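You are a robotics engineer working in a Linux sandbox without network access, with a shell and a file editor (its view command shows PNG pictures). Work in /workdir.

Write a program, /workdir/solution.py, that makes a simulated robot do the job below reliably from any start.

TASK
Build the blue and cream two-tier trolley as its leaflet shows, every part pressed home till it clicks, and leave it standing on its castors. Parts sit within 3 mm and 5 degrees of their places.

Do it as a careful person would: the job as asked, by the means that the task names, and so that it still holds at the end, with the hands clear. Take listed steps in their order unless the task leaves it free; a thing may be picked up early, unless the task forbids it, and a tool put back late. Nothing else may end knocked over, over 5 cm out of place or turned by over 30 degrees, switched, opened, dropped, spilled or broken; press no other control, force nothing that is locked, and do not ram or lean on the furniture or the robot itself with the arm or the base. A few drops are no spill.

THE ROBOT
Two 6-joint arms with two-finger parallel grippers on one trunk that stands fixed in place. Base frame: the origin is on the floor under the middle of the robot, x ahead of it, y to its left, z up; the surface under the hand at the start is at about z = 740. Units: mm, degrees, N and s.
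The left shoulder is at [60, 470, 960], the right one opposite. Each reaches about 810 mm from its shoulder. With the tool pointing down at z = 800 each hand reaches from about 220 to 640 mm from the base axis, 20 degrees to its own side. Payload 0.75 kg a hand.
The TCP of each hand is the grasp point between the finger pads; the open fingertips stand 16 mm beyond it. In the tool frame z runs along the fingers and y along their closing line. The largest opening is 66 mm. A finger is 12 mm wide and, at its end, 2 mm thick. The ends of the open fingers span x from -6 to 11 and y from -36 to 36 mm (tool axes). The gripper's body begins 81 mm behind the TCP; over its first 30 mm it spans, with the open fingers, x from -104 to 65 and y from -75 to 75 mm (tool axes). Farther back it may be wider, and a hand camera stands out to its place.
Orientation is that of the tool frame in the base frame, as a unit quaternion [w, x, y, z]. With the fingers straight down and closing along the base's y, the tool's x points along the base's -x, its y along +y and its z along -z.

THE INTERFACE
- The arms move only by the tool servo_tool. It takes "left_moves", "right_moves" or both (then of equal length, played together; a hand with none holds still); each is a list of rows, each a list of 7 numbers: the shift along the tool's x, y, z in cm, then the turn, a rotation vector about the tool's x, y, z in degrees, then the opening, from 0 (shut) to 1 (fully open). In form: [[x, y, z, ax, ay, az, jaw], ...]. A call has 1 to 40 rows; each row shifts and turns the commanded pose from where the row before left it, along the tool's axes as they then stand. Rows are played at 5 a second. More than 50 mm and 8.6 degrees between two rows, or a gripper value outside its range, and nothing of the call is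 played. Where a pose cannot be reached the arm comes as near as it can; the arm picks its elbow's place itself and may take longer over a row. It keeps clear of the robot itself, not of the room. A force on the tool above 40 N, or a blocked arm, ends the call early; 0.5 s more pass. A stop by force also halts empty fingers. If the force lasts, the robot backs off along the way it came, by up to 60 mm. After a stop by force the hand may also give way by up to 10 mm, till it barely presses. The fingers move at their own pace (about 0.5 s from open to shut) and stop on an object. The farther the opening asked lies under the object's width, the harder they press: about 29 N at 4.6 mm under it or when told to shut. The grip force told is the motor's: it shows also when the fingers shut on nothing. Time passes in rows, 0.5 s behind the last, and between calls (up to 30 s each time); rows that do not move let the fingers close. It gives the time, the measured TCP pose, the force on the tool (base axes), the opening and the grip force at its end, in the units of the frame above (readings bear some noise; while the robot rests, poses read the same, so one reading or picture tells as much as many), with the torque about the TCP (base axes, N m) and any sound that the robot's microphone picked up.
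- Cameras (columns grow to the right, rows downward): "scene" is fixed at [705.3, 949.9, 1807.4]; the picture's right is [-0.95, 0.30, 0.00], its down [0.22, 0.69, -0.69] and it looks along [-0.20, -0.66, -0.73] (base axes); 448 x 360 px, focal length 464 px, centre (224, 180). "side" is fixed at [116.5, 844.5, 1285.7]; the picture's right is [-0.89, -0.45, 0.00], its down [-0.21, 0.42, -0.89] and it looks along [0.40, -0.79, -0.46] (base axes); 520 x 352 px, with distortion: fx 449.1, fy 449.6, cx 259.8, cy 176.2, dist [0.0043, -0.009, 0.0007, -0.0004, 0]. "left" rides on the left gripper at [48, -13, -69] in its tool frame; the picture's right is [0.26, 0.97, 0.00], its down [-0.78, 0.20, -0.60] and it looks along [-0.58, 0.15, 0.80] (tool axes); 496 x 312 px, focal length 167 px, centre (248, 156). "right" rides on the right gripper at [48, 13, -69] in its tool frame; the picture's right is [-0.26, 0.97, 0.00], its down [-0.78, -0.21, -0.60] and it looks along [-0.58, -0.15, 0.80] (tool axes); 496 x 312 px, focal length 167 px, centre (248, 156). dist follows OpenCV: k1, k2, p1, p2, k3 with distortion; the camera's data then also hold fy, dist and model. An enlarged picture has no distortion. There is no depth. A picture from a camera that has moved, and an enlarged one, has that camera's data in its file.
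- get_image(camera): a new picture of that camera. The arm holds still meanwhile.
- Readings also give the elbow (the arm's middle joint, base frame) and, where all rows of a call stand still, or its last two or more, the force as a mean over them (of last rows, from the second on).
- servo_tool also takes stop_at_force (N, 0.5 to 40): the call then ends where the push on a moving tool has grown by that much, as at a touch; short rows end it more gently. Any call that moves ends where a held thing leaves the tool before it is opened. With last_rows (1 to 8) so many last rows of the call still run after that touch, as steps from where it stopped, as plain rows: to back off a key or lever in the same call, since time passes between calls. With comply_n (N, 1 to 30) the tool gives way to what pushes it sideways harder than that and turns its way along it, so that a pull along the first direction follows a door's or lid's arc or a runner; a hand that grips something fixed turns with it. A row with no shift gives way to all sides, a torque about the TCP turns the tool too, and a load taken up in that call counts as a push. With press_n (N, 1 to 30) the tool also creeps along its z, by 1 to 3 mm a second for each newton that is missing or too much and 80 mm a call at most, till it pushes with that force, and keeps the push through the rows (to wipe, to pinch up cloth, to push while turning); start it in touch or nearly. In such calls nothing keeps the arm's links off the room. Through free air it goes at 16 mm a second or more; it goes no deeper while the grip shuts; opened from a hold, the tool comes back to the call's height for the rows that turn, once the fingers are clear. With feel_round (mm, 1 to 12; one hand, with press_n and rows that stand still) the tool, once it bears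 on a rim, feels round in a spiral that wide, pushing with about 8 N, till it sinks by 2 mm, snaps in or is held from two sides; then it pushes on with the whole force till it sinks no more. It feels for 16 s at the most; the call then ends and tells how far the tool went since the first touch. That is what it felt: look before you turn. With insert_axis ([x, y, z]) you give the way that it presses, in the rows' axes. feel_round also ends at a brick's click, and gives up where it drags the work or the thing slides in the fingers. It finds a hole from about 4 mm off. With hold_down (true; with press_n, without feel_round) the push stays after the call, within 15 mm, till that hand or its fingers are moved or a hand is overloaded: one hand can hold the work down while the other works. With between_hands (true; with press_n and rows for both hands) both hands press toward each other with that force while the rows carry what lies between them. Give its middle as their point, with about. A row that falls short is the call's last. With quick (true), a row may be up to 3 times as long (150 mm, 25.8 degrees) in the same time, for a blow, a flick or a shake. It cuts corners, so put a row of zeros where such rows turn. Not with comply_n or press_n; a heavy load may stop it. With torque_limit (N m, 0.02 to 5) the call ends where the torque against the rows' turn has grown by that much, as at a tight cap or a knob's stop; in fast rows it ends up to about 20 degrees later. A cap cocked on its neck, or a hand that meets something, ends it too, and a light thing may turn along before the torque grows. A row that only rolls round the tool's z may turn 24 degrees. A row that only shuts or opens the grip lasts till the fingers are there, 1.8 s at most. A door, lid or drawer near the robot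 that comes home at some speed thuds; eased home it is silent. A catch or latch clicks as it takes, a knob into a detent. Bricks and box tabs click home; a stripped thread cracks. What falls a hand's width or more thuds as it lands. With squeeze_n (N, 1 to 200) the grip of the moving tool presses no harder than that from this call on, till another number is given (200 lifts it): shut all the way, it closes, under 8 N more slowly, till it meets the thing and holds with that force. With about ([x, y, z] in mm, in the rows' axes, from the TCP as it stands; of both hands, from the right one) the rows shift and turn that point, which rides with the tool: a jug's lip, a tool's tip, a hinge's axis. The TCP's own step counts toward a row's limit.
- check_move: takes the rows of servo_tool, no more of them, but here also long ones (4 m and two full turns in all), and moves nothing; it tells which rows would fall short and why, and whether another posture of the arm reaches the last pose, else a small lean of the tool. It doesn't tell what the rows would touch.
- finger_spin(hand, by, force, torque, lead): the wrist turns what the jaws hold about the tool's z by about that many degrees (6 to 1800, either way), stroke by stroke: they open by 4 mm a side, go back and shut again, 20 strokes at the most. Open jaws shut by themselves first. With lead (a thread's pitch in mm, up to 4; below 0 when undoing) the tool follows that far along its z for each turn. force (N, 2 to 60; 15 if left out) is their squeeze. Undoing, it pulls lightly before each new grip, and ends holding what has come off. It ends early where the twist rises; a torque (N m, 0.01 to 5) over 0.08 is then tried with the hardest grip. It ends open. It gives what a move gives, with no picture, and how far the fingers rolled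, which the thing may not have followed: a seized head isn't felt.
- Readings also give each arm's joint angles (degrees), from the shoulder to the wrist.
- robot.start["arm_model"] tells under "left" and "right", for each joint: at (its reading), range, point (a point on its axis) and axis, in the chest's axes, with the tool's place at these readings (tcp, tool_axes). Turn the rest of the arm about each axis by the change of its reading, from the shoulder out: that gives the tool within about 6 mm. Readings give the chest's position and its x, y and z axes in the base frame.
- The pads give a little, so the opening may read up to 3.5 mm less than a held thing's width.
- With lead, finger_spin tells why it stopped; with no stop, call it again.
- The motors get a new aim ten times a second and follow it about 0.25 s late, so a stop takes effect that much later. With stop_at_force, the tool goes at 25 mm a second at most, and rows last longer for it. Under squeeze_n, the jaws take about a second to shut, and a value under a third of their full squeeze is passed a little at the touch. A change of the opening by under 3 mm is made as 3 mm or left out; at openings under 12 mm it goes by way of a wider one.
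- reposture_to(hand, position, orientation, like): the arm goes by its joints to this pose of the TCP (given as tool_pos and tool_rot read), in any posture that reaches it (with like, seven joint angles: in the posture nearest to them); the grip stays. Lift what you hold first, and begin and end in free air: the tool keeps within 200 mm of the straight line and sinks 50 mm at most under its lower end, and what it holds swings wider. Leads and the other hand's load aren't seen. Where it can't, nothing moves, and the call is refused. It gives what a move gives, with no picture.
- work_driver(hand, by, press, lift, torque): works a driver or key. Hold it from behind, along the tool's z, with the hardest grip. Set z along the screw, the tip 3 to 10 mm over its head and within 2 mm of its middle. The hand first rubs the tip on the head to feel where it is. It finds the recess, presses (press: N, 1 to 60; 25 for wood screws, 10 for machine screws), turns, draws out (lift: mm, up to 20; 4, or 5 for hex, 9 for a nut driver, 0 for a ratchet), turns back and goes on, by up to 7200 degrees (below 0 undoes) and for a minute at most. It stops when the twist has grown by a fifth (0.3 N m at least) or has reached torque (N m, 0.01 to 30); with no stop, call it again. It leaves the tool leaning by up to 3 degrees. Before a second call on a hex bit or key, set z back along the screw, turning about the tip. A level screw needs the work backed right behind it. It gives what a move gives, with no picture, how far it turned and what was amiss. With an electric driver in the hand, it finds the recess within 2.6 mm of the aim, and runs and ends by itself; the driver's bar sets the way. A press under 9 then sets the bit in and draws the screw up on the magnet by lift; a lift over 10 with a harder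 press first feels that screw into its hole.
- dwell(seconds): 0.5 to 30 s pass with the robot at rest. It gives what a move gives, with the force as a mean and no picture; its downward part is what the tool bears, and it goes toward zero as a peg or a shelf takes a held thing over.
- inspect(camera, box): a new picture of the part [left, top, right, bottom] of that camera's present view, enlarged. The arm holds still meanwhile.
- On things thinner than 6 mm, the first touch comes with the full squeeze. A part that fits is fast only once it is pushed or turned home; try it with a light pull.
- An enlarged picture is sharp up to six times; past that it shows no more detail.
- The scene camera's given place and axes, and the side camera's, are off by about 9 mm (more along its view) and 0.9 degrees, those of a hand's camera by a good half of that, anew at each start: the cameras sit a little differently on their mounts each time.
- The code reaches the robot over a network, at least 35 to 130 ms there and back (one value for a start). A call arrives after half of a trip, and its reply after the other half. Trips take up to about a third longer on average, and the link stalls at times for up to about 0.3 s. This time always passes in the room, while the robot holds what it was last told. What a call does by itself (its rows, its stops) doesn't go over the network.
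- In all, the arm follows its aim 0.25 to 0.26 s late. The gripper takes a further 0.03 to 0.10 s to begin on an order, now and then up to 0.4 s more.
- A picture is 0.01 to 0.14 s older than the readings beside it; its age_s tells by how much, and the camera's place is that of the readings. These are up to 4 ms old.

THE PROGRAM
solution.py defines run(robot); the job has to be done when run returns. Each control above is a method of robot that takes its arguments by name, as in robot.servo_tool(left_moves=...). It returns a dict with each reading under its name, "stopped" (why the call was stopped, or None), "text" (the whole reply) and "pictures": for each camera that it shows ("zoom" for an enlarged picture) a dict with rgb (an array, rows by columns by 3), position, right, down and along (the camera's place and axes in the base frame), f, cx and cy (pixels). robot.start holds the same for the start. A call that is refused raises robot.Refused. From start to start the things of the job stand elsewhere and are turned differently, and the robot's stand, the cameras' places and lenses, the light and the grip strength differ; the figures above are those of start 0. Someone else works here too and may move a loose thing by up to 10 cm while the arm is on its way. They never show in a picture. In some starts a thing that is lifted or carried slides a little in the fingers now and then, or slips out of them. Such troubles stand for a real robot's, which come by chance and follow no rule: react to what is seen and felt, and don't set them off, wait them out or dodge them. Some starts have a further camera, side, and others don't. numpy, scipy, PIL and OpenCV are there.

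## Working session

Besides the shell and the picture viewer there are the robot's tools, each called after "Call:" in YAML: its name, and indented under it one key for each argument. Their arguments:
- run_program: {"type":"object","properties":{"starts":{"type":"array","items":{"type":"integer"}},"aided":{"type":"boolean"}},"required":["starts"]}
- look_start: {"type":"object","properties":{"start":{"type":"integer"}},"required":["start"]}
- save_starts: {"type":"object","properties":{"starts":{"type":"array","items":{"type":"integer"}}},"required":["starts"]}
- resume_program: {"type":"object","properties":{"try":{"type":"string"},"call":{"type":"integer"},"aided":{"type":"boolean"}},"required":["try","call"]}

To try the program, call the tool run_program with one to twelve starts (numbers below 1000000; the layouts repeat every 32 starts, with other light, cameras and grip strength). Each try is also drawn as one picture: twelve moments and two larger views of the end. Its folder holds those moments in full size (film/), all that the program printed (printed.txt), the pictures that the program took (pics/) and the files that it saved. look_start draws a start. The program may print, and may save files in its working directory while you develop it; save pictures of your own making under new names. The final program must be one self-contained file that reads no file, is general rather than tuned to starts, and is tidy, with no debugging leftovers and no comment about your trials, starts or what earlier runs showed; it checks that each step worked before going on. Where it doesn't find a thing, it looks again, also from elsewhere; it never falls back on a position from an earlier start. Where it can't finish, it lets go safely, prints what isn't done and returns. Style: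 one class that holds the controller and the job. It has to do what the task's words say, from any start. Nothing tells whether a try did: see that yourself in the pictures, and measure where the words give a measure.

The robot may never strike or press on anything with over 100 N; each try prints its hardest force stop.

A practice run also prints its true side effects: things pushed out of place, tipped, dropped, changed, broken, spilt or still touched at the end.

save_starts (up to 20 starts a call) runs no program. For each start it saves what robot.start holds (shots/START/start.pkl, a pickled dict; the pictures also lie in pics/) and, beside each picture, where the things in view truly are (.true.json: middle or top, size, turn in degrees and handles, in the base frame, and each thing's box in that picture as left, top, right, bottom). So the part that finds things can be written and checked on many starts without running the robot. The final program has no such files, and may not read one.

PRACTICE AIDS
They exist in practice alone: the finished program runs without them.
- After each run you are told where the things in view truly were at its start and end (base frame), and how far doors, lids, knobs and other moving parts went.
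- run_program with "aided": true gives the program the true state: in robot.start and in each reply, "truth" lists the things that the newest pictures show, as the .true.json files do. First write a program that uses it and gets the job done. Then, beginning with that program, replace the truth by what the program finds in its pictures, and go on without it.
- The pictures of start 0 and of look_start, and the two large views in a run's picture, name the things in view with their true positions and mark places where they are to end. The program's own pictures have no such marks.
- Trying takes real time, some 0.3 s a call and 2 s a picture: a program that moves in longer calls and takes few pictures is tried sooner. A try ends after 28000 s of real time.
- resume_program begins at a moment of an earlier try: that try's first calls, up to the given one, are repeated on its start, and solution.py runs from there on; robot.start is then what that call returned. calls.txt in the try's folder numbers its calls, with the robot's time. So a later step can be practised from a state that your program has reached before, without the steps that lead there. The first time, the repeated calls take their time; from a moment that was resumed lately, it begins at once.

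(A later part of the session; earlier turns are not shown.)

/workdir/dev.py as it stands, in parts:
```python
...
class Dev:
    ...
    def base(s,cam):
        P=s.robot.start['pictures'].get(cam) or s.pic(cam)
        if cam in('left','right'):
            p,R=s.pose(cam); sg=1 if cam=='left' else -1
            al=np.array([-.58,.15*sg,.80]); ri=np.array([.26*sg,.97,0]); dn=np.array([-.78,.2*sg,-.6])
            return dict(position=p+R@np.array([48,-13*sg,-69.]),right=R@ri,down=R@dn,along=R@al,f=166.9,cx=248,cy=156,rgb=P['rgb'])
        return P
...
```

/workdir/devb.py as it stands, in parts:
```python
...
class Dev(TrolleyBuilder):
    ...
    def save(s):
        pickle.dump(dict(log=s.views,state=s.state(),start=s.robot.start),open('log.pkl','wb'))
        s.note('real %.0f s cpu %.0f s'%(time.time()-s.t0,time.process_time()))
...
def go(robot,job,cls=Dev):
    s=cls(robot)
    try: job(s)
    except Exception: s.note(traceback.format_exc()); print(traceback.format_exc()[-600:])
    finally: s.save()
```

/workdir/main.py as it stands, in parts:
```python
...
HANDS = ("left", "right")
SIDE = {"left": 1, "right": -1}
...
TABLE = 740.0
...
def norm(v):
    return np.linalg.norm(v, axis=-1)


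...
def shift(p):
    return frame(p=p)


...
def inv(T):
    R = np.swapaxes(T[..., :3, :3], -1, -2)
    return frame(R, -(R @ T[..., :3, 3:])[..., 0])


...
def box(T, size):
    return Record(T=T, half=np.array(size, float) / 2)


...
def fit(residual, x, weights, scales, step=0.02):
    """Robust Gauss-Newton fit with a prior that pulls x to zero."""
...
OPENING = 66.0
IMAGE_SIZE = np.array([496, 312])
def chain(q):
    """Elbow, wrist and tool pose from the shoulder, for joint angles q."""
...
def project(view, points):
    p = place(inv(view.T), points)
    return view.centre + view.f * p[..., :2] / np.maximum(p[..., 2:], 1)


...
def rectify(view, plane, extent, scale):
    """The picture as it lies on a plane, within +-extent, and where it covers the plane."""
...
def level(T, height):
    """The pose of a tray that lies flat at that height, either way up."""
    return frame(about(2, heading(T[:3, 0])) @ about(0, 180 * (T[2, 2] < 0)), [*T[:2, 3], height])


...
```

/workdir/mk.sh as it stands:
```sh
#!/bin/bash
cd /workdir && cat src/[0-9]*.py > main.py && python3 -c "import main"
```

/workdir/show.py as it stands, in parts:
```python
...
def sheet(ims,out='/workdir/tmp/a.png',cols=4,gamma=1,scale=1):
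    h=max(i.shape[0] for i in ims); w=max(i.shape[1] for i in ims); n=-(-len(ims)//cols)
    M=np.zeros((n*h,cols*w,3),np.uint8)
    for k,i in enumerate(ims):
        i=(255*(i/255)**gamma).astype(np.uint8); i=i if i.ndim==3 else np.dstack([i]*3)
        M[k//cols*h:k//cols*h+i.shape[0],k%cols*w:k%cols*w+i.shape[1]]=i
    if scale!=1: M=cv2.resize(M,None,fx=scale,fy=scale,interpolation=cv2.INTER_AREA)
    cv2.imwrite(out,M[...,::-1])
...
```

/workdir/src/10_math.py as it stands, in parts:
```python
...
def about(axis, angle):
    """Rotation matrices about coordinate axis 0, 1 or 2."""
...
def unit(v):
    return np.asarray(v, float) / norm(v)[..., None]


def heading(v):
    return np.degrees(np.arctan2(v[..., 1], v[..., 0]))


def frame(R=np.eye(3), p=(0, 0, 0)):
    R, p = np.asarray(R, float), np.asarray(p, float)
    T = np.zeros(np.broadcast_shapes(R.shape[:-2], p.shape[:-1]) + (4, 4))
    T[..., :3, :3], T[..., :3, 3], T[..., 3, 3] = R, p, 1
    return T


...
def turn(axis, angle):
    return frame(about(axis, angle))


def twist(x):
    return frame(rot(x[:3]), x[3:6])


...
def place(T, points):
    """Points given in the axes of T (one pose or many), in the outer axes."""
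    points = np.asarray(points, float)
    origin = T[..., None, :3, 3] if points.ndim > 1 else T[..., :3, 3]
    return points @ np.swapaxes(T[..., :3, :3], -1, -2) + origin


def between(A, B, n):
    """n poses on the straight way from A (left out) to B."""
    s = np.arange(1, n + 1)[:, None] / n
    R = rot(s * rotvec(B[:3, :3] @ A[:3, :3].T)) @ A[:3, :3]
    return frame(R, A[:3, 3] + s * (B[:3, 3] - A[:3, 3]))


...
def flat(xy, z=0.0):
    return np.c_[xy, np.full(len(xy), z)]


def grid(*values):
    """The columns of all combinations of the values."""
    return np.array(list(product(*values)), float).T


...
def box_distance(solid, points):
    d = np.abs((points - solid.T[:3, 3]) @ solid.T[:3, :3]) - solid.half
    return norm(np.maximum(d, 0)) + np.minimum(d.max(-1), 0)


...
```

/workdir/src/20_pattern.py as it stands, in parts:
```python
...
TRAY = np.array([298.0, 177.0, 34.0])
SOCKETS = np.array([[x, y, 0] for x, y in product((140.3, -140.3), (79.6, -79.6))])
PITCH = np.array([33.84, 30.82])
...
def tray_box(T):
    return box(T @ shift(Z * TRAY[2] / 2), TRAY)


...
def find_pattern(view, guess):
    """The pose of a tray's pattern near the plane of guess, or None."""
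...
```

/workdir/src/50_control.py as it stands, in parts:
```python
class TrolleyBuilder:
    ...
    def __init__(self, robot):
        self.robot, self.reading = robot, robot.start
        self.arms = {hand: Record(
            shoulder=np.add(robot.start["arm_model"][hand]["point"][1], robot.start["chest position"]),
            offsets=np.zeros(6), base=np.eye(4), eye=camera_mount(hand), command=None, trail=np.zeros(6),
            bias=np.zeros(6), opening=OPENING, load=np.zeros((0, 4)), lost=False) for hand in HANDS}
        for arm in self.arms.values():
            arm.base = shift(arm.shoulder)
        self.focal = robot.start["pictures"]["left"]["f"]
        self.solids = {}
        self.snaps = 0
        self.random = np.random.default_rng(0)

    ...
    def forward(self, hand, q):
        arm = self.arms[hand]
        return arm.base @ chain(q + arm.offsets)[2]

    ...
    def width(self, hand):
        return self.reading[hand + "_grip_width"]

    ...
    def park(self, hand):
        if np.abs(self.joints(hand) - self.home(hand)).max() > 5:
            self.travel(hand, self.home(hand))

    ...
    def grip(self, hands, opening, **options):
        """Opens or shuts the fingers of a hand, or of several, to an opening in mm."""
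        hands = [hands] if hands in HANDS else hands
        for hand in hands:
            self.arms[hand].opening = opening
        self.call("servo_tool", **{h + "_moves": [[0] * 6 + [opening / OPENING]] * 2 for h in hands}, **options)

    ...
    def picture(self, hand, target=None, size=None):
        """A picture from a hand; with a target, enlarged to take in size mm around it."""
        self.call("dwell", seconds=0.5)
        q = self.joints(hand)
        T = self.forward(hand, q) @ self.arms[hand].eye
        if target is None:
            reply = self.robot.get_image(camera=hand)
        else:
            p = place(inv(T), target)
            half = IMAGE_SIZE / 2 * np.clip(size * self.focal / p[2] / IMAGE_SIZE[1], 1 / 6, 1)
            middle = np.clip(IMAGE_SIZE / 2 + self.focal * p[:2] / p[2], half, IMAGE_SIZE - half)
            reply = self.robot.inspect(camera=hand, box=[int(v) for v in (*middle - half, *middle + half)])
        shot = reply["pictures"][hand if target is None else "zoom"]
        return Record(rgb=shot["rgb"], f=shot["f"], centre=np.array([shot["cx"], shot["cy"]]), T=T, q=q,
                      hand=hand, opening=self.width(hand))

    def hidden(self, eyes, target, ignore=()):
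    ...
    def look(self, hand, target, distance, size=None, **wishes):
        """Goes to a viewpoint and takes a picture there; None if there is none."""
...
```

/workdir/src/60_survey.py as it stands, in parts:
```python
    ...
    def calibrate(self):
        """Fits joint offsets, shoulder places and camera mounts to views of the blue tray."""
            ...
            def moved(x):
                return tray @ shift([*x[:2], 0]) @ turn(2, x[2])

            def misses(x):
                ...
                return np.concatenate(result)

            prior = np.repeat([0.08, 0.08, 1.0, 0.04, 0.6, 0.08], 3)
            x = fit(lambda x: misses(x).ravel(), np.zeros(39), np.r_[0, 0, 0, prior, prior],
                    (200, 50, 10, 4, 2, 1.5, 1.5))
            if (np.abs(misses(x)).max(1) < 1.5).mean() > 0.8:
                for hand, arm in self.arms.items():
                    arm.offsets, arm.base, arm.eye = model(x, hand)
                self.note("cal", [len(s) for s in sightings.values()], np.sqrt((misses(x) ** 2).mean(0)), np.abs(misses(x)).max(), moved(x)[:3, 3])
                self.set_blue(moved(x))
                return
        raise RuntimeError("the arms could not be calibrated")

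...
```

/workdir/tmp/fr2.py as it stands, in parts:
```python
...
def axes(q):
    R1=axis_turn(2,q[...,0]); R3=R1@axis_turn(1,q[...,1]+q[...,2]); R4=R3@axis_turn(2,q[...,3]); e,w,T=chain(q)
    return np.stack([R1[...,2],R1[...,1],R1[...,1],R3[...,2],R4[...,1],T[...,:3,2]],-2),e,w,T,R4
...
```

View /workdir/tmp/a.png

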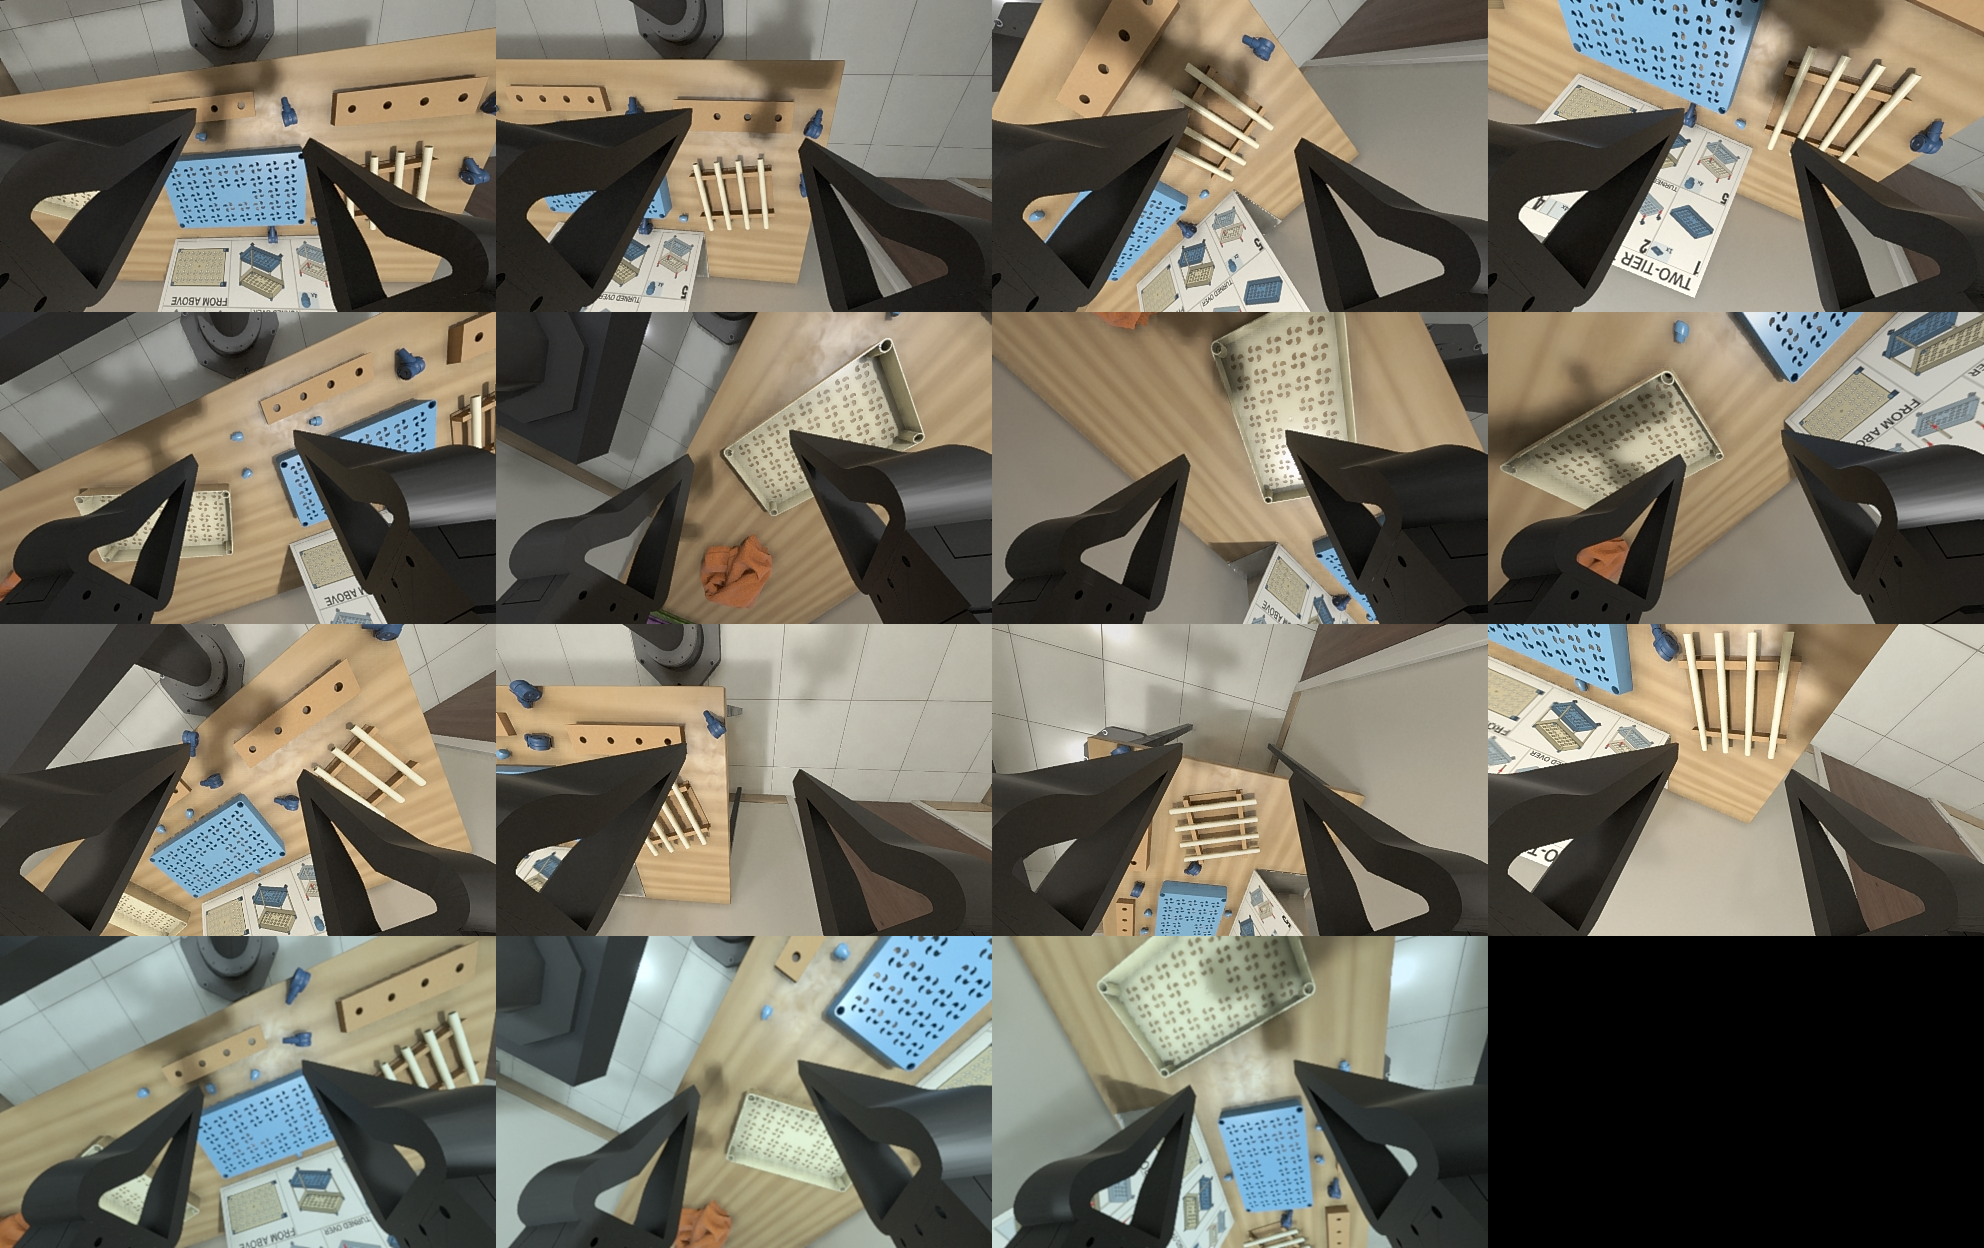

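```bash
cd /workdir && cat > tmp/mos.py <<'E'
import sys,pickle,glob,time; sys.path.insert(0,'.')
from main import *; from show import sheet
np.set_printoptions(precision=2,suppress=True,linewidth=190)
def fmask(V,eye):
    m=np.zeros(V.rgb.shape[:2],np.uint8); W=Record(T=eye,f=V.f,centre=V.centre)
    for s in (1,-1):
        for (z0,a0,b0,t0),(z1,a1,b1,t1) in zip(FS,FS[1:]):
            P=[[x,s*(V.opening/2+d),z] for z,a,b,t in((z0,a0,b0,t0),(z1,a1,b1,t1)) for x in(a,b) for d in(-1.5,t)]
            cv2.fillConvexPoly(m,cv2.convexHull(np.clip(project(W,P),-3e3,3e3).astype(np.int32)),1)
    return m>0
FS=[(18,-4,11,4),(-30,-20,21,24),(-50,-26,33,31),(-75,-32,33,38)]
ims=[];ex=[]
for r in sorted(glob.glob('runs/011*')):
    D=pickle.load(open(r+'/log.pkl','rb')); L=D['log']; st=Record(**D['state']); gain={}
    for V in L: V.T=st.arms[V.hand].base@chain(V.q+st.arms[V.hand].offsets)[2]@st.arms[V.hand].eye
    for h in HANDS:
        c=[];w=[]
        for V in L:
            if V.hand==h:
                m=fmask(V,st.arms[h].eye); W=Record(**V.__dict__); W.rgb=np.where(m[...,None],0,V.rgb).astype(np.uint8)
                i,ok=rectify(W,st.blue,(140,80),.3); c.append(i[ok&(i.min(-1)>0)])
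                i,ok=rectify(W,shift([330,0,740]),(60,300),.3); w.append(i[ok&(i.min(-1)>0)])
        c=np.median(np.vstack(c),0); w=np.median(np.vstack(w),0); print(r,h,c,c/c[1],w,w/w[1]); gain[h]=np.array([.70,1,1.22])/(c/c[1])
    S=[]; t=time.time()
    for V in L:
        m=fmask(V,st.arms[V.hand].eye); W=Record(**V.__dict__); W.rgb=np.dstack([V.rgb*gain[V.hand],m]).astype(np.float32)
        P=shift([520,0,750]); i,ok=rectify(W,P,(300,700),.5); ok&=i[...,3]==0
        g=np.stack(np.meshgrid(np.arange(-300,300,2.),np.arange(-700,700,2.),[0]),-1)[:,:,0]+P[:3,3]; d=V.T[:3,3]-g
        ok&=(d[...,2]>.55*norm(d))
        S.append(np.where(ok[...,None],i[...,:3],np.nan))
    M=np.nan_to_num(np.nanmedian(S,0)); ims.append(np.clip(M,0,255)); print(time.time()-t)
    V=L[-2]; ex.append(V.rgb*(1-.5*fmask(V,st.arms[V.hand].eye))[...,None]+[60,0,0]*fmask(V,st.arms[V.hand].eye)[...,None])
sheet([cv2.resize(i,None,fx=1.5,fy=1.5) for i in ims],gamma=.8); sheet([np.clip(e,0,255) for e in ex[:2]],'tmp/b.png',cols=2)
E
python3 tmp/mos.py 2>&1 | grep -v -i warn
```

```text
  M=np.nan_to_num(np.nanmedian(S,0)); ims.append(np.clip(M,0,255)); print(time.time()-t)
runs/011_start0 left [ 92. 140. 177.] [0.66 1.   1.26] [134. 112.  80.] [1.2  1.   0.71]
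runs/011_start0 right [111. 157. 193.] [0.71 1.   1.23] [158. 128.  91.] [1.23 1.   0.71]
1.3762803077697754
runs/011_start19 left [119. 168. 199.] [0.71 1.   1.18] [176. 146. 101.] [1.21 1.   0.69]
runs/011_start19 right [106. 170. 217.] [0.62 1.   1.28] [160. 151. 113.] [1.06 1.   0.75]
0.8596146106719971
runs/011_start4 left [108. 156. 190.] [0.69 1.   1.22] [151. 125.  90.] [1.21 1.   0.72]
runs/011_start4 right [106. 153. 190.] [0.69 1.   1.24] [152. 130.  93.] [1.17 1.   0.72]
0.9233882427215576
runs/011_start5 left [105. 153. 191.] [0.69 1.   1.25] [153. 123.  88.] [1.24 1.   0.72]
runs/011_start5 right [100. 140. 172.] [0.71 1.   1.23] [144. 115.  81.] [1.25 1.   0.7 ]
0.919774055480957
```

View /workdir/tmp/a.png

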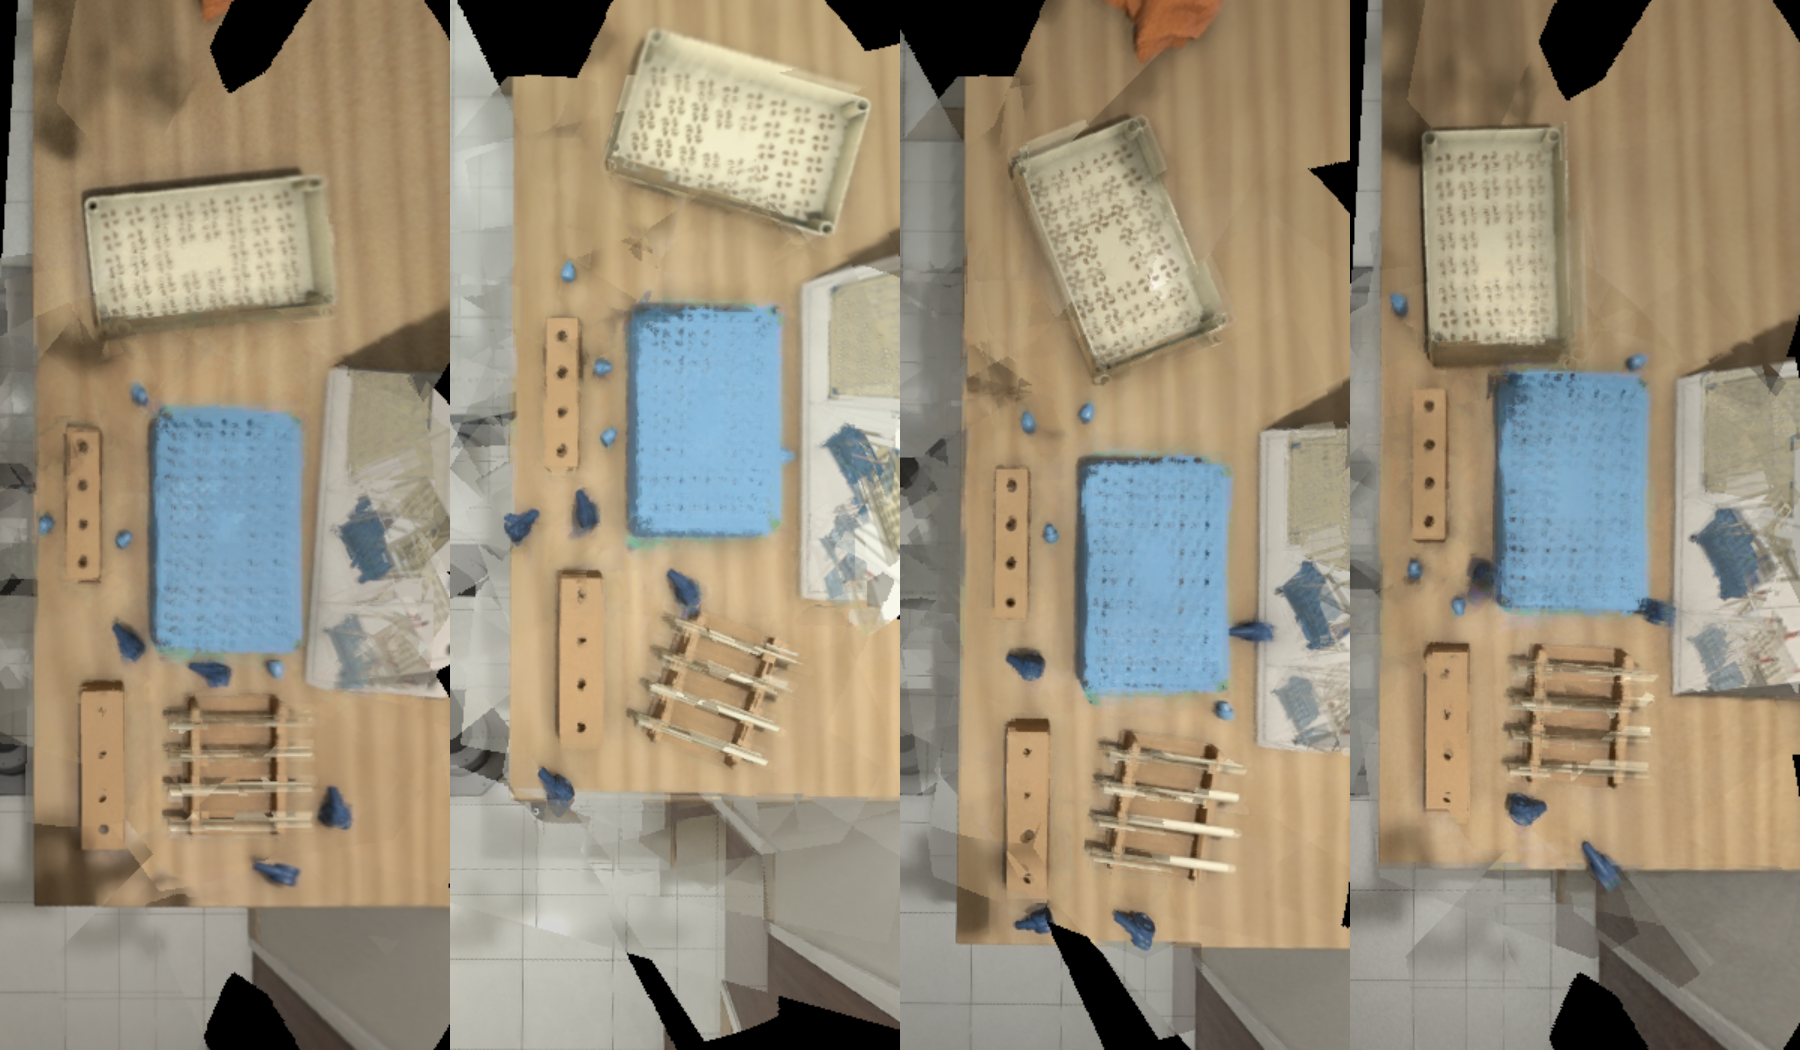

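View /workdir/tmp/b.png

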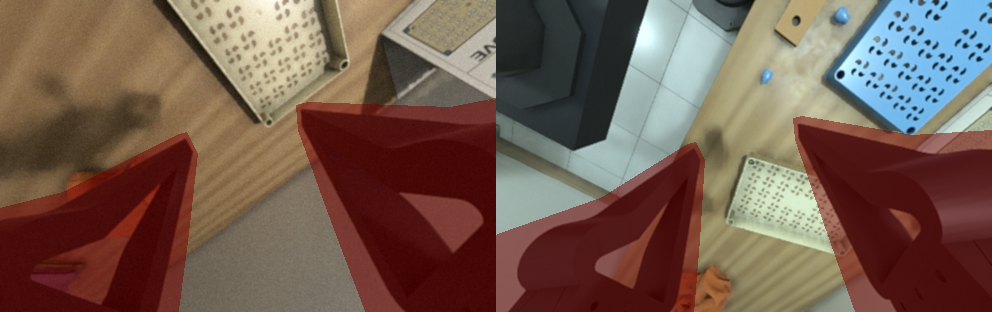

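```bash
cd /workdir && sed -i 's/shift(\[520,0,750\])/shift([520,0,757])/' tmp/mos.py && cat >> tmp/mos.py <<'E'
out=[]
for M in ims:
    l=np.log(cv2.GaussianBlur(M,(0,0),1)+3); a=l[...,0]-l[...,1]; b=l[...,1]-l[...,2]
    out.append(np.clip(128+1500*(a-.55*b),0,255))
sheet([cv2.resize(i,None,fx=1.2,fy=1.2) for i in out])
for n,(x,y) in dict(table=(330,-250),table2=(500,480),strip=(330,-30),block=(355,320),rest=(530,320),cream=(490,-361),leaf=(650,50),floor=(500,600),tube=(530,298)).items():
    l=np.log(ims[0][int((y+700)/2)-1:int((y+700)/2)+2,int((x-220)/2)-1:int((x-220)/2)+2].mean((0,1))); print(n,np.exp(l),(l[0]-l[1]).round(3),(l[1]-l[2]).round(3))
E
python3 tmp/mos.py 2>&1 | tail -9
```

```text
table [93.79 74.9  50.49] 0.225 0.394
table2 [172.57 141.26 107.66] 0.2 0.272
strip [163.96 124.82  82.92] 0.273 0.409
block [170.78 129.76  87.06] 0.275 0.399
rest [162.3  123.42  84.23] 0.274 0.382
cream [217.47 207.46 169.77] 0.047 0.2
leaf [171.5  166.61 154.98] 0.029 0.072
floor [142.76 139.33 129.58] 0.024 0.073
tube [153.83 135.05 104.41] 0.13 0.257
```

View /workdir/tmp/a.png

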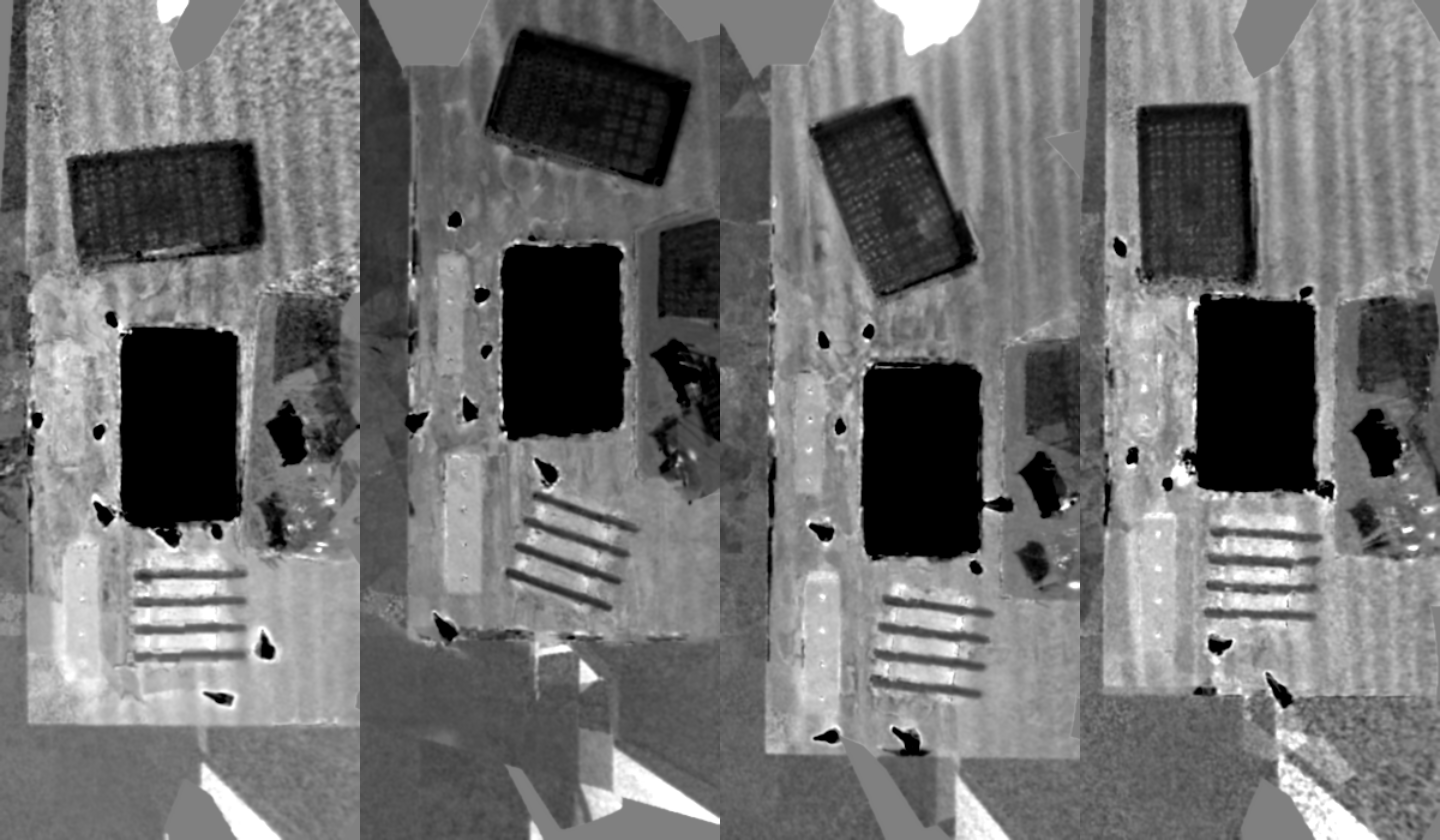

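```bash
cd /workdir/src && cat > 30_parts.py <<'E'

def level(T, height):
    """The pose of a tray that lies flat at that height, either way up."""
    return frame(about(2, heading(T[:3, 0])) @ about(0, 180 * (T[2, 2] < 0)), [*T[:2, 3], height])


# ---------------------------------------------------------------- the small parts
# A part's frame lies at the end that goes into a socket, z along the part. A castor's wheel
# trails toward x and turns about y. Shapes are lists of convex pieces.

def lathe(*profile, arc=(0, 345), n=24):
    circle = about(2, np.linspace(*arc, n))[:, :2, 0]
    return np.vstack([flat(radius * circle, z) for radius, z in profile])


AXLE = np.array([8.5, 0, 36.3])
WHEEL = frame(np.c_[X, Z, -Y], AXLE)
TUBE_LENGTH, TUBE_PITCH, TUBE_REST_HEIGHT = 180.0, 45.0, 22.0
SHAPES = {
    "castor": [lathe((5.4, 0), (6.2, 1.2), (6.2, 15)), lathe((7.85, 15), (7.85, 18)), lathe((6.9, 18), (6.9, 32)),
               place(WHEEL, lathe((13, -11.9), (13.8, -11), (13.8, 11), (13, 11.9))),
               place(WHEEL, lathe((16.1, -10.5), (16.1, 10.5), arc=(-177, -10), n=12))],
    "cap": [lathe((5.4, 0), (6.2, 1.2), (6.2, 9)), lathe((9.1, 9), (9.1, 17.5), (7, 22))],
    "tube": [lathe((6.2, 0), (6.2, TUBE_LENGTH))]}
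MIDDLE = {"castor": np.array([5, 0, 28.0]), "cap": np.array([0, 0, 14.0]), "tube": Z * TUBE_LENGTH / 2}
RESTS = {  # the ways in which a part comes to lie
    "castor": [about(1, pitch) for pitch in (59, -91, 0, 15, 35)] + [about(0, 90), about(0, -90)],
    "cap": [about(1, 90), np.eye(3), about(1, 180)]}
BLOCKS = {"cap strip": (50, (200, 44, 14)), "castor block": (60, (236, 56, 22))}  # hole pitch, size
TRAY_BLUE = np.array([0.70, 1, 1.22])
FINGER = ((18, -4, 11, 4), (-30, -20, 21, 24), (-50, -26, 33, 31), (-75, -32, 33, 38))  # z, x range, thickness
CALIBRATION_VIEWS = (  # yaw, tilt and roll of the left tool, and the camera's distance
    (0, 0, 0, 230), (10, 25, -30, 260), (-30, 30, 40, 210), (-45, 45, 0, 300), (-50, 80, 25, 260),
    (-85, 70, -50, 250), (-80, 25, 20, 200), (-140, 10, 0, 240), (-100, -15, 0, 170), (-60, 0, 60, 280),
    (-40, 15, -70, 170), (-10, 50, 60, 220))


def part_box(kind, T):
    points = np.vstack(SHAPES[kind])
    return box(T @ shift((points.min(0) + points.max(0)) / 2), np.ptp(points, axis=0) - 2)


def corners(solid, margin=0):
    return place(solid.T, grid((1, -1), (1, -1), (1, -1)).T * (solid.half + margin))


def paint(image, pixels, value=1):
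    """Fills the convex hull of the pixels."""
    hull = cv2.convexHull(np.round((np.clip(pixels, -4000, 4000) - 0.5) * 8).astype(np.int32))
    cv2.fillConvexPoly(image, hull, value, shift=3)


def hues(rgb, blur=0.8):
    """Red over green and green over blue, as logarithms, and the brightness."""
    light = np.log(cv2.GaussianBlur(rgb.astype(np.float32), (0, 0), blur) + 4)
    return light[..., 0] - light[..., 1], light[..., 1] - light[..., 2], np.exp(light[..., 1])


def blueness(rgb):
    """From -1 on wood, paper and cream plastic to 1 on blue plastic."""
    red, green, _ = hues(rgb)
    return np.clip(-(red + green + 0.12) / 0.12, -1, 1)


def partness(rgb):
    """Like blueness, but it takes in the castors' dark grey hubs and cuts edges in their middle."""
    r, g, b = cv2.split(cv2.GaussianBlur(rgb.astype(np.float32), (0, 0), 0.9))
    share = np.interp(r, [60, 110], [0.82, 1.05]).astype(np.float32)
    return np.clip((b - share * r - 2) / (0.1 * r + 4), -1, 1)


def creamness(rgb):
    """From -1 on wood and blue plastic to 1 on cream plastic."""
    red, green, _ = hues(rgb)
    return np.clip(np.minimum((0.115 - red) / 0.06, (green - 0.07) / 0.06), -1, 1)


def bar(length, width, yaw, reach, at=(0, 0)):
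    """A square picture, reach pixels from middle to edge, of a turned rectangle."""
    u, v = np.meshgrid(*[np.arange(-reach, reach + 1)] * 2)
    p = np.stack([u, v], -1) @ about(2, yaw)[:2, :2] - at
    return np.clip(np.array([length, width]) / 2 + 0.5 - np.abs(p), 0, 1).prod(-1).astype(np.float32)


def best_turns(image, kernel, yaws):
    """The best response of a turned kernel at each pixel, and the yaw that gives it."""
    responses = np.array([cv2.filter2D(image, -1, kernel(yaw), borderType=cv2.BORDER_CONSTANT) for yaw in yaws])
    return responses.max(0), np.asarray(yaws)[responses.argmax(0)]


def edge_points(evidence, covered):
    """Points, finer than a pixel, where the evidence changes its sign."""
    contours, _ = cv2.findContours((evidence > 0).astype(np.uint8), cv2.RETR_LIST, cv2.CHAIN_APPROX_NONE)
    u, v = np.vstack([c[::3, 0] for c in contours if len(c) > 60] + [np.zeros((0, 2), int)]).T
    blocked = cv2.dilate(np.pad(covered[1:-1, 1:-1], 1, constant_values=True).astype(np.uint8), np.ones((7, 7)))
    u, v = u[blocked[v, u] == 0], v[blocked[v, u] == 0]
    slope = np.c_[cv2.Sobel(evidence, -1, 1, 0)[v, u], cv2.Sobel(evidence, -1, 0, 1)[v, u]] / 8
    steep = norm(slope)[:, None] + 1e-6
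    return np.c_[u, v] + 0.5 - slope / steep * np.clip(evidence[v, u, None] / steep, 0, 1)


def outline_distance(view, T, shape, pixels):
    """How far the pixels lie outside the outline of a shape, in mm at the shape."""
    distances = []
    for piece in shape:
        hull = cv2.convexHull(project(view, place(T, piece)).astype(np.float32))[:, 0].astype(float)
        edges = np.roll(hull, -1, 0) - hull
        long = norm(edges) > 0.05
        normals = unit(edges[long]) @ [[0, -1], [1, 0]]
        distances.append((pixels @ normals.T - (hull[long] * normals).sum(1)).max(1))
    return np.min(distances, 0) * place(inv(view.T), place(T, shape[-1].mean(0)))[2] / view.f


def fit_outline(views, T, kind, prior, reach=(3, 2, 1.2, 0.8)):
    """Moves a part, from T, until its outline lies on the edges in the views.

    The prior weighs turns about and shifts along the part's own axes.
    """
    def pose(x):
        return T @ shift(MIDDLE[kind]) @ twist(x) @ shift(-MIDDLE[kind])

    x = np.zeros(6)
    for limit in reach:
        near = [v.edges[np.abs(outline_distance(v, pose(x), SHAPES[kind], v.edges)) < 1.5 * limit] for v in views]
        x = fit(lambda x: np.concatenate([outline_distance(v, pose(x), SHAPES[kind], p) for v, p in zip(views, near)]),
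                x, prior, [limit, limit], step=0.05)
    return pose(x)


def agreement(views, T, kind):
    """The mean evidence inside the outline of a part, over the views."""
    total, area = 0.0, 1.0
    for view in views:
        inside = np.zeros(view.evidence.shape, np.uint8)
        for piece in SHAPES[kind]:
            paint(inside, project(view, place(T, piece)))
        total += view.evidence[(inside > 0) & ~view.covered].sum()
        area += ((inside > 0) & ~view.covered).sum()
    return total / area


def match_part(views, kind, point, floor):
    """The resting pose near a point whose outline covers most evidence, and how much that is in mm²."""
    plane, reach, play = shift([*point[:2], floor + 12]), 48, 24
    maps = []
    for view in views:
        evidence = Record(**{**vars(view), "rgb": np.where(view.covered, 0, view.evidence).astype(np.float32)})
        image, seen = rectify(evidence, plane, (reach + play, reach + play), 1)
        maps.append(image * seen)
    best = (-np.inf, None)
    for rest, yaw in product(RESTS[kind], range(0, 360, 10)):
        if kind == "cap" and abs(rest[2, 2]) > 0.9 and yaw:
            continue
        T = frame(about(2, yaw) @ rest) @ shift(-MIDDLE[kind])
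        T = shift([*point[:2], floor - place(T, np.vstack(SHAPES[kind]))[:, 2].min()]) @ T
        score = 0
        for view, image in zip(views, maps):
            shadow, eye = np.zeros((2 * reach, 2 * reach), np.float32), view.T[:3, 3] - plane[:3, 3]
            for piece in SHAPES[kind]:
                rays = place(T, piece) - view.T[:3, 3]
                paint(shadow, (eye - rays * eye[2] / rays[:, 2:])[:, :2] + reach + 0.5)
            score = score + cv2.matchTemplate(image, shadow, cv2.TM_CCORR) / len(views)
        _, top, _, at = cv2.minMaxLoc(score)
        if top > best[0]:
            best = (top, shift([at[0] - play, at[1] - play, 0]) @ T)
    return best

E
python3 - <<'E'
s=open('/workdir/src/50_control.py').read()
s=s.replace('''        return Record(rgb=shot["rgb"], f=shot["f"], centre=np.array([shot["cx"], shot["cy"]]), T=T, q=q,
                      hand=hand, opening=self.width(hand))
''','''        return Record(rgb=shot["rgb"] * self.arms[hand].gain, f=shot["f"], centre=np.array([shot["cx"], shot["cy"]]),
                      T=T, q=q, hand=hand, opening=self.width(hand))

    def covered(self, view, names=()):
        """The pixels that show the hand's own fingers or one of the named solids."""
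        mask = np.zeros(view.rgb.shape[:2], np.uint8)
        tool = view.T @ inv(self.arms[view.hand].eye)
        for side, sections in product((1, -1), zip(FINGER, FINGER[1:])):
            paint(mask, project(view, place(tool, [[x, side * (view.opening / 2 + y), z] for z, *span, thick in sections
                                                   for x, y in product(span, (-1, thick))])))
        for name in set(names) & set(self.solids):
            ends = corners(self.solids[name], 1)
            points = (ends[:, None, None] + (ends[:, None] - ends[:, None, None]) * np.linspace(0, 1, 12)[:, None])
            points = points.reshape(-1, 3)
            points = points[place(inv(view.T), points)[:, 2] > 40]
            if len(points):
                paint(mask, project(view, points))
        return mask > 0
''').replace("lost=False)","gain=np.ones(3, np.float32))")
open('/workdir/src/50_control.py','w').write(s)
s=open('/workdir/src/60_survey.py').read()
i=s.index('                self.note("cal"')
s=s[:i]+'''                    self.balance(hand, sightings[hand])
                self.note("cal", [len(s) for s in sightings.values()], np.sqrt((misses(x) ** 2).mean(0)), np.abs(misses(x)).max(), moved(x)[:3, 3])
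                self.set_tray("blue", moved(x))
                return [found.view for hand in HANDS for found in sightings[hand]]
        raise RuntimeError("the arms could not be calibrated")

    def balance(self, hand, sightings):
        """Takes a camera's colour cast from the blue tray, and brings the sightings' views up to date."""
        arm, colours = self.arms[hand], []
        for found in sightings:
            beside = place(found.T, flat(found.points + PITCH / 2)[np.abs(found.points).max(1) < 60])
            u, v = np.clip(project(found.view, beside).astype(int), 0, IMAGE_SIZE - 1).T
            colours.append(found.view.rgb[v, u])
        colour = np.median(np.vstack(colours), 0)
        arm.gain = (TRAY_BLUE * colour[1] / colour).astype(np.float32)
        for view in (found.view for found in sightings):
            view.rgb, view.T = view.rgb * arm.gain, self.forward(hand, view.q) @ arm.eye

    def set_tray(self, name, T):
        self.trays[name] = T
        self.solids[name] = tray_box(T)

    def note(self, *what):
        pass

    # ------------------------------------------------------------ the table from above

    def layers(self, views, plane, extent, hide=()):
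        """The views laid on a plane at 2 mm a pixel; nan where one doesn't show the plane well."""
        u, v = np.meshgrid(*(np.arange(-e, e, 2.0) for e in extent))
        points, result = place(plane, np.stack([u, v, 0 * u], -1)), []
        for view in views:
            marked = Record(**{**vars(view), "rgb": np.dstack([view.rgb, self.covered(view, hide)]).astype(np.float32)})
            image, seen = rectify(marked, plane, extent, 0.5)
            sight = view.T[:3, 3] - points
            seen &= (image[..., 3] == 0) & (sight @ plane[:3, 2] > 0.55 * norm(sight))
            result.append(np.where(seen[..., None], image[..., :3], np.float32(np.nan)))
        return np.array(result), points

    def chart(self, views, height, hide=()):
        """The table from above, sharp at a height: the median of the views, and each pixel's place."""
        layers, points = self.layers(views, shift([500, 0, TABLE + height]), (300, 760), hide)
        count = np.isfinite(layers[..., 0]).sum(0)
        median = np.take_along_axis(np.sort(layers, 0), (np.maximum(count, 1) - 1)[None, ..., None] // 2, 0)[0]
        return Record(rgb=np.nan_to_num(median), points=points, count=count)

    def scan(self, again=0):
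        """Pictures of the whole table from above; each time again from other places."""
        views = []
        for hand in HANDS:
            self.open(hand)
            for x, y in ((340, 100), (340, 380), (560, 450), (600, 200)):
                target = np.array([x, y * SIDE[hand], TABLE]) + min(again, 1) * self.random.normal(size=3) * [40, 60, 0]
                views.append(self.look(hand, target, 300, ignore=self.solids))
            self.park(hand)
        return [view for view in views if view]

    def open(self, hand):
        if self.width(hand) < OPENING - 6:
            self.grip(hand, OPENING)

    def find_leaflet(self, views):
        """Puts the leaflet, which stands behind the blue tray, among the solids."""
        chart, tray = self.chart(views, 0, ["blue"]), self.trays["blue"][:3, 3]
        red, green, _ = hues(chart.rgb, 0.5)
        paper = ((np.abs(red) < 0.1) & (np.abs(green) < 0.16) & (chart.count > 0)).astype(np.uint8)
        paper = cv2.morphologyEx(paper, cv2.MORPH_OPEN, np.ones((9, 4))) > 0
        paper &= (chart.points[..., 0] > tray[0]) & (np.abs(chart.points[..., 1] - tray[1]) < 160)
        rows = np.flatnonzero(paper.any(1))
        if len(rows) < 40:
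            return
        x, y, _ = chart.points[rows, paper.argmax(1)[rows]].T
        a, b = fit(lambda p: x - np.median(x) - p[0] - p[1] * (y - tray[1]) / 100, [0, 0], [0, 0], (30, 10, 5, 3, 3))
        foot = frame(about(2, -np.degrees(np.arctan(b / 100))), [np.median(x) + a - 2, tray[1], TABLE])
        along = np.arange(-350, 350, 2.0)
        u, v = ((place(foot, np.c_[0 * along + 10, along, 0 * along]) - chart.points[0, 0])[:, :2] / 2).astype(int).T
        wood = np.convolve(red[np.clip(v, 0, len(red) - 1), np.clip(u, 0, red.shape[1] - 1)] > 0.13, np.ones(7), "same") > 6
        low, high = along[wood & (along < -100)].max(initial=-350), along[wood & (along > 100)].min(initial=350)
        foot = foot @ shift(Y * (low + high) / 2)

        def blur(lean):
            face = foot @ turn(1, lean - 90) @ shift(X * 90)
            light = self.layers(views, face, (70, 140))[0].sum(-1)
            light = light[np.isfinite(light).mean((1, 2)) > 0.1]
            light /= np.nanmedian(light, (1, 2), keepdims=True)
            return np.nanmean(np.abs(light[:, None] - light))

        lean = min(range(4, 36, 2), key=blur) - 2
        self.solids["leaflet"] = box(foot @ turn(1, lean) @ shift([100, 0, 150]), [200, high - low, 380])
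        self.note("leaflet", foot[:3, 3], heading(foot[:3, 0]), high - low, lean)

    def find_blocks(self, views):
        """Puts the wooden blocks among the solids; each shows a row of four holes."""
        for name, (pitch, size) in BLOCKS.items():
            chart = self.chart(views, size[2])
            red, _, light = hues(chart.rgb, 1.2)
            dark = 1 - light / cv2.morphologyEx(light, cv2.MORPH_CLOSE, np.ones((11, 11)))
            dark *= cv2.erode((red > 0.12).astype(np.uint8), np.ones((9, 9)))
            dark = np.minimum(dark, 0.3)

            def holes(yaw):
                spots = sum(bar(4, 4, yaw, 60, (k * pitch / 2, 0)) for k in (-1.5, -0.5, 0.5, 1.5))
                ground = bar(size[0] / 2 - 4, size[1] / 2 - 4, yaw, 60)
                return spots / spots.sum() - 2 * ground / ground.sum()

            score, yaw = best_turns(dark, holes, range(0, 180, 3))
            at = np.unravel_index(score.argmax(), score.shape)
            self.note(name, score[at], chart.points[at], yaw[at])
            if score[at] > 0.06:
                self.solids[name] = box(frame(about(2, yaw[at]), chart.points[at] - Z * size[2] / 2), size)

    def find_tubes(self, views, height):
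        """Poses of the tubes that lie at a height; z points away from the robot."""
        chart = self.chart(views, height, ["blue", "cream", "leaflet"])
        cream = (creamness(chart.rgb) + 1) / 2 * (chart.count > 0)

        def tube(yaw):
            core = bar(TUBE_LENGTH / 2, 5, yaw, 54)
            rim = bar(TUBE_LENGTH / 2 + 12, 15, yaw, 54) - bar(TUBE_LENGTH / 2 + 2, 8, yaw, 54)
            return core / core.sum() - 1.5 * rim / rim.sum()

        score, yaw = best_turns(cream.astype(np.float32), tube, range(-90, 90, 2))
        tubes = []
        while score.max() > 0.45:
            at = np.unravel_index(score.argmax(), score.shape)
            T = frame(about(2, yaw[at]) @ about(1, 90), chart.points[at]) @ shift(-MIDDLE["tube"])
            self.note("tube", score[at], chart.points[at], yaw[at])
            score[box_distance(part_box("tube", T @ shift(-Z * 60)), chart.points) < 8] = 0
            score[box_distance(part_box("tube", T @ shift(Z * 60)), chart.points) < 8] = 0
            tubes.append(T)
        return tubes

    def find_cream_tray(self, views):
        """Looks for the cream tray on the table. True if it was found."""
        chart = self.chart(views, 10, ["blue", "leaflet"])
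        cream = cv2.blur(creamness(chart.rgb) * (chart.count > 0), (70, 70))
        for _ in range(3):
            point = chart.points[np.unravel_index(cream.argmax(), cream.shape)]
            if self.locate_tray("cream", shift([*point[:2], TABLE]), self.nearer(point)):
                return True
            cream[norm(chart.points - point) < 150] = -1
        return False

    def find_blue_things(self, views):
        """Places of small blue things on the table, with a guess at their kind."""
        chart = self.chart(views, 10, ["blue", "cream", "leaflet"])
        blue = cv2.morphologyEx((blueness(chart.rgb) > 0).astype(np.uint8), cv2.MORPH_OPEN, np.ones((3, 3)))
        count, labels = cv2.connectedComponents(blue)
        things = []
        for blob in (labels == label for label in range(1, count)):
            area = 4 * blob.sum()
            if 60 < area < 5000:
                things.append(Record(point=chart.points[blob].mean(0), area=area, light=np.median(chart.rgb[blob][:, 1])))
                self.note("thing", things[-1].point, area, things[-1].light)
        return things

    def nearer(self, point):
        """The hand whose shoulder is nearer to a point."""
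        return min(HANDS, key=lambda hand: norm(point - self.arms[hand].shoulder))

    def locate_tray(self, name, guess, hand, views=2):
        """Measures a tray that lies level at about the guess. True if its pattern was seen."""
        floor = shift(Z * FLOOR * (guess[2, 2] > 0))
        poses, seen = [], []
        for _ in range(views + 2):
            view = self.look(hand, guess[:3, 3], 230, ignore=[name], avoid=seen)
            if view is None:
                break
            seen.append(view)
            found = find_pattern(view, guess @ floor)
            if found and len(found.points) > 35 and found.lead > 1:
                self.note("tray", name, len(found.points), found.T[:3, 3], found.T[:3, 2], heading(found.T[:3, 0]))
                guess = level(found.T, guess[2, 3])
                poses.append(guess)
            if len(poses) == views:
                break
        if poses:
            self.set_tray(name, between(poses[0], poses[-1], 2)[0])
        return bool(poses)

    # ------------------------------------------------------------ parts from close by

    def read(self, view, kind, hide=("blue",)):
        """Adds to a view what shows a part of that kind."""
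        view.evidence = creamness(view.rgb) if kind == "tube" else partness(view.rgb)
        view.covered = self.covered(view, hide)
        view.edges = edge_points(view.evidence, view.covered)
        return view

    def examine(self, hand, point):
        """The kind and pose of the castor or cap that lies near a point, or None."""
        views = []
        for _ in range(3):
            view = self.look(hand, point, 150, size=110, avoid=views)
            if view:
                views.append(self.read(view, "castor"))
        return views

'''
open('/workdir/src/60_survey.py','w').write(s)
E
sed -i 's/^SOCKETS = /FLOOR = 1.5  # where the pattern seems to lie when it is seen from the open side\nSOCKETS = /' 20_pattern.py
sed -i 's/        self.solids = {}/        self.solids, self.trays = {}, {}/' 50_control.py
cd .. && ./mk.sh && python3 - <<'E'
s=open('/workdir/devb.py').read()
s=s.replace("pickle.dump(dict(log=s.views,","pickle.dump(dict(log=[Record(**{**{k:v for k,v in vars(V).items() if k not in('evidence','covered','edges')},'rgb':np.clip(V.rgb+.5,0,255).astype(np.uint8)}) for V in s.views],")
open('/workdir/devb.py','w').write(s)
E
cat > solution.py <<'E'
import sys; sys.path.insert(0,'/workdir')
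from devb import *
def job(s):
    views=s.calibrate()+s.scan()
    s.find_leaflet(views); s.find_blocks(views); s.find_cream_tray(views); s.park('right'); s.find_tubes(views,22)
    things=s.find_blue_things(views)
    for h in HANDS:
        for i,t in enumerate(things):
            if s.nearer(t.point)==h:
                s.tag='p%d'%i
                for V in s.examine(h,t.point): V.point=t.point
        s.park(h)
def run(robot): go(robot,job)
E
```

```text
(no output)
```

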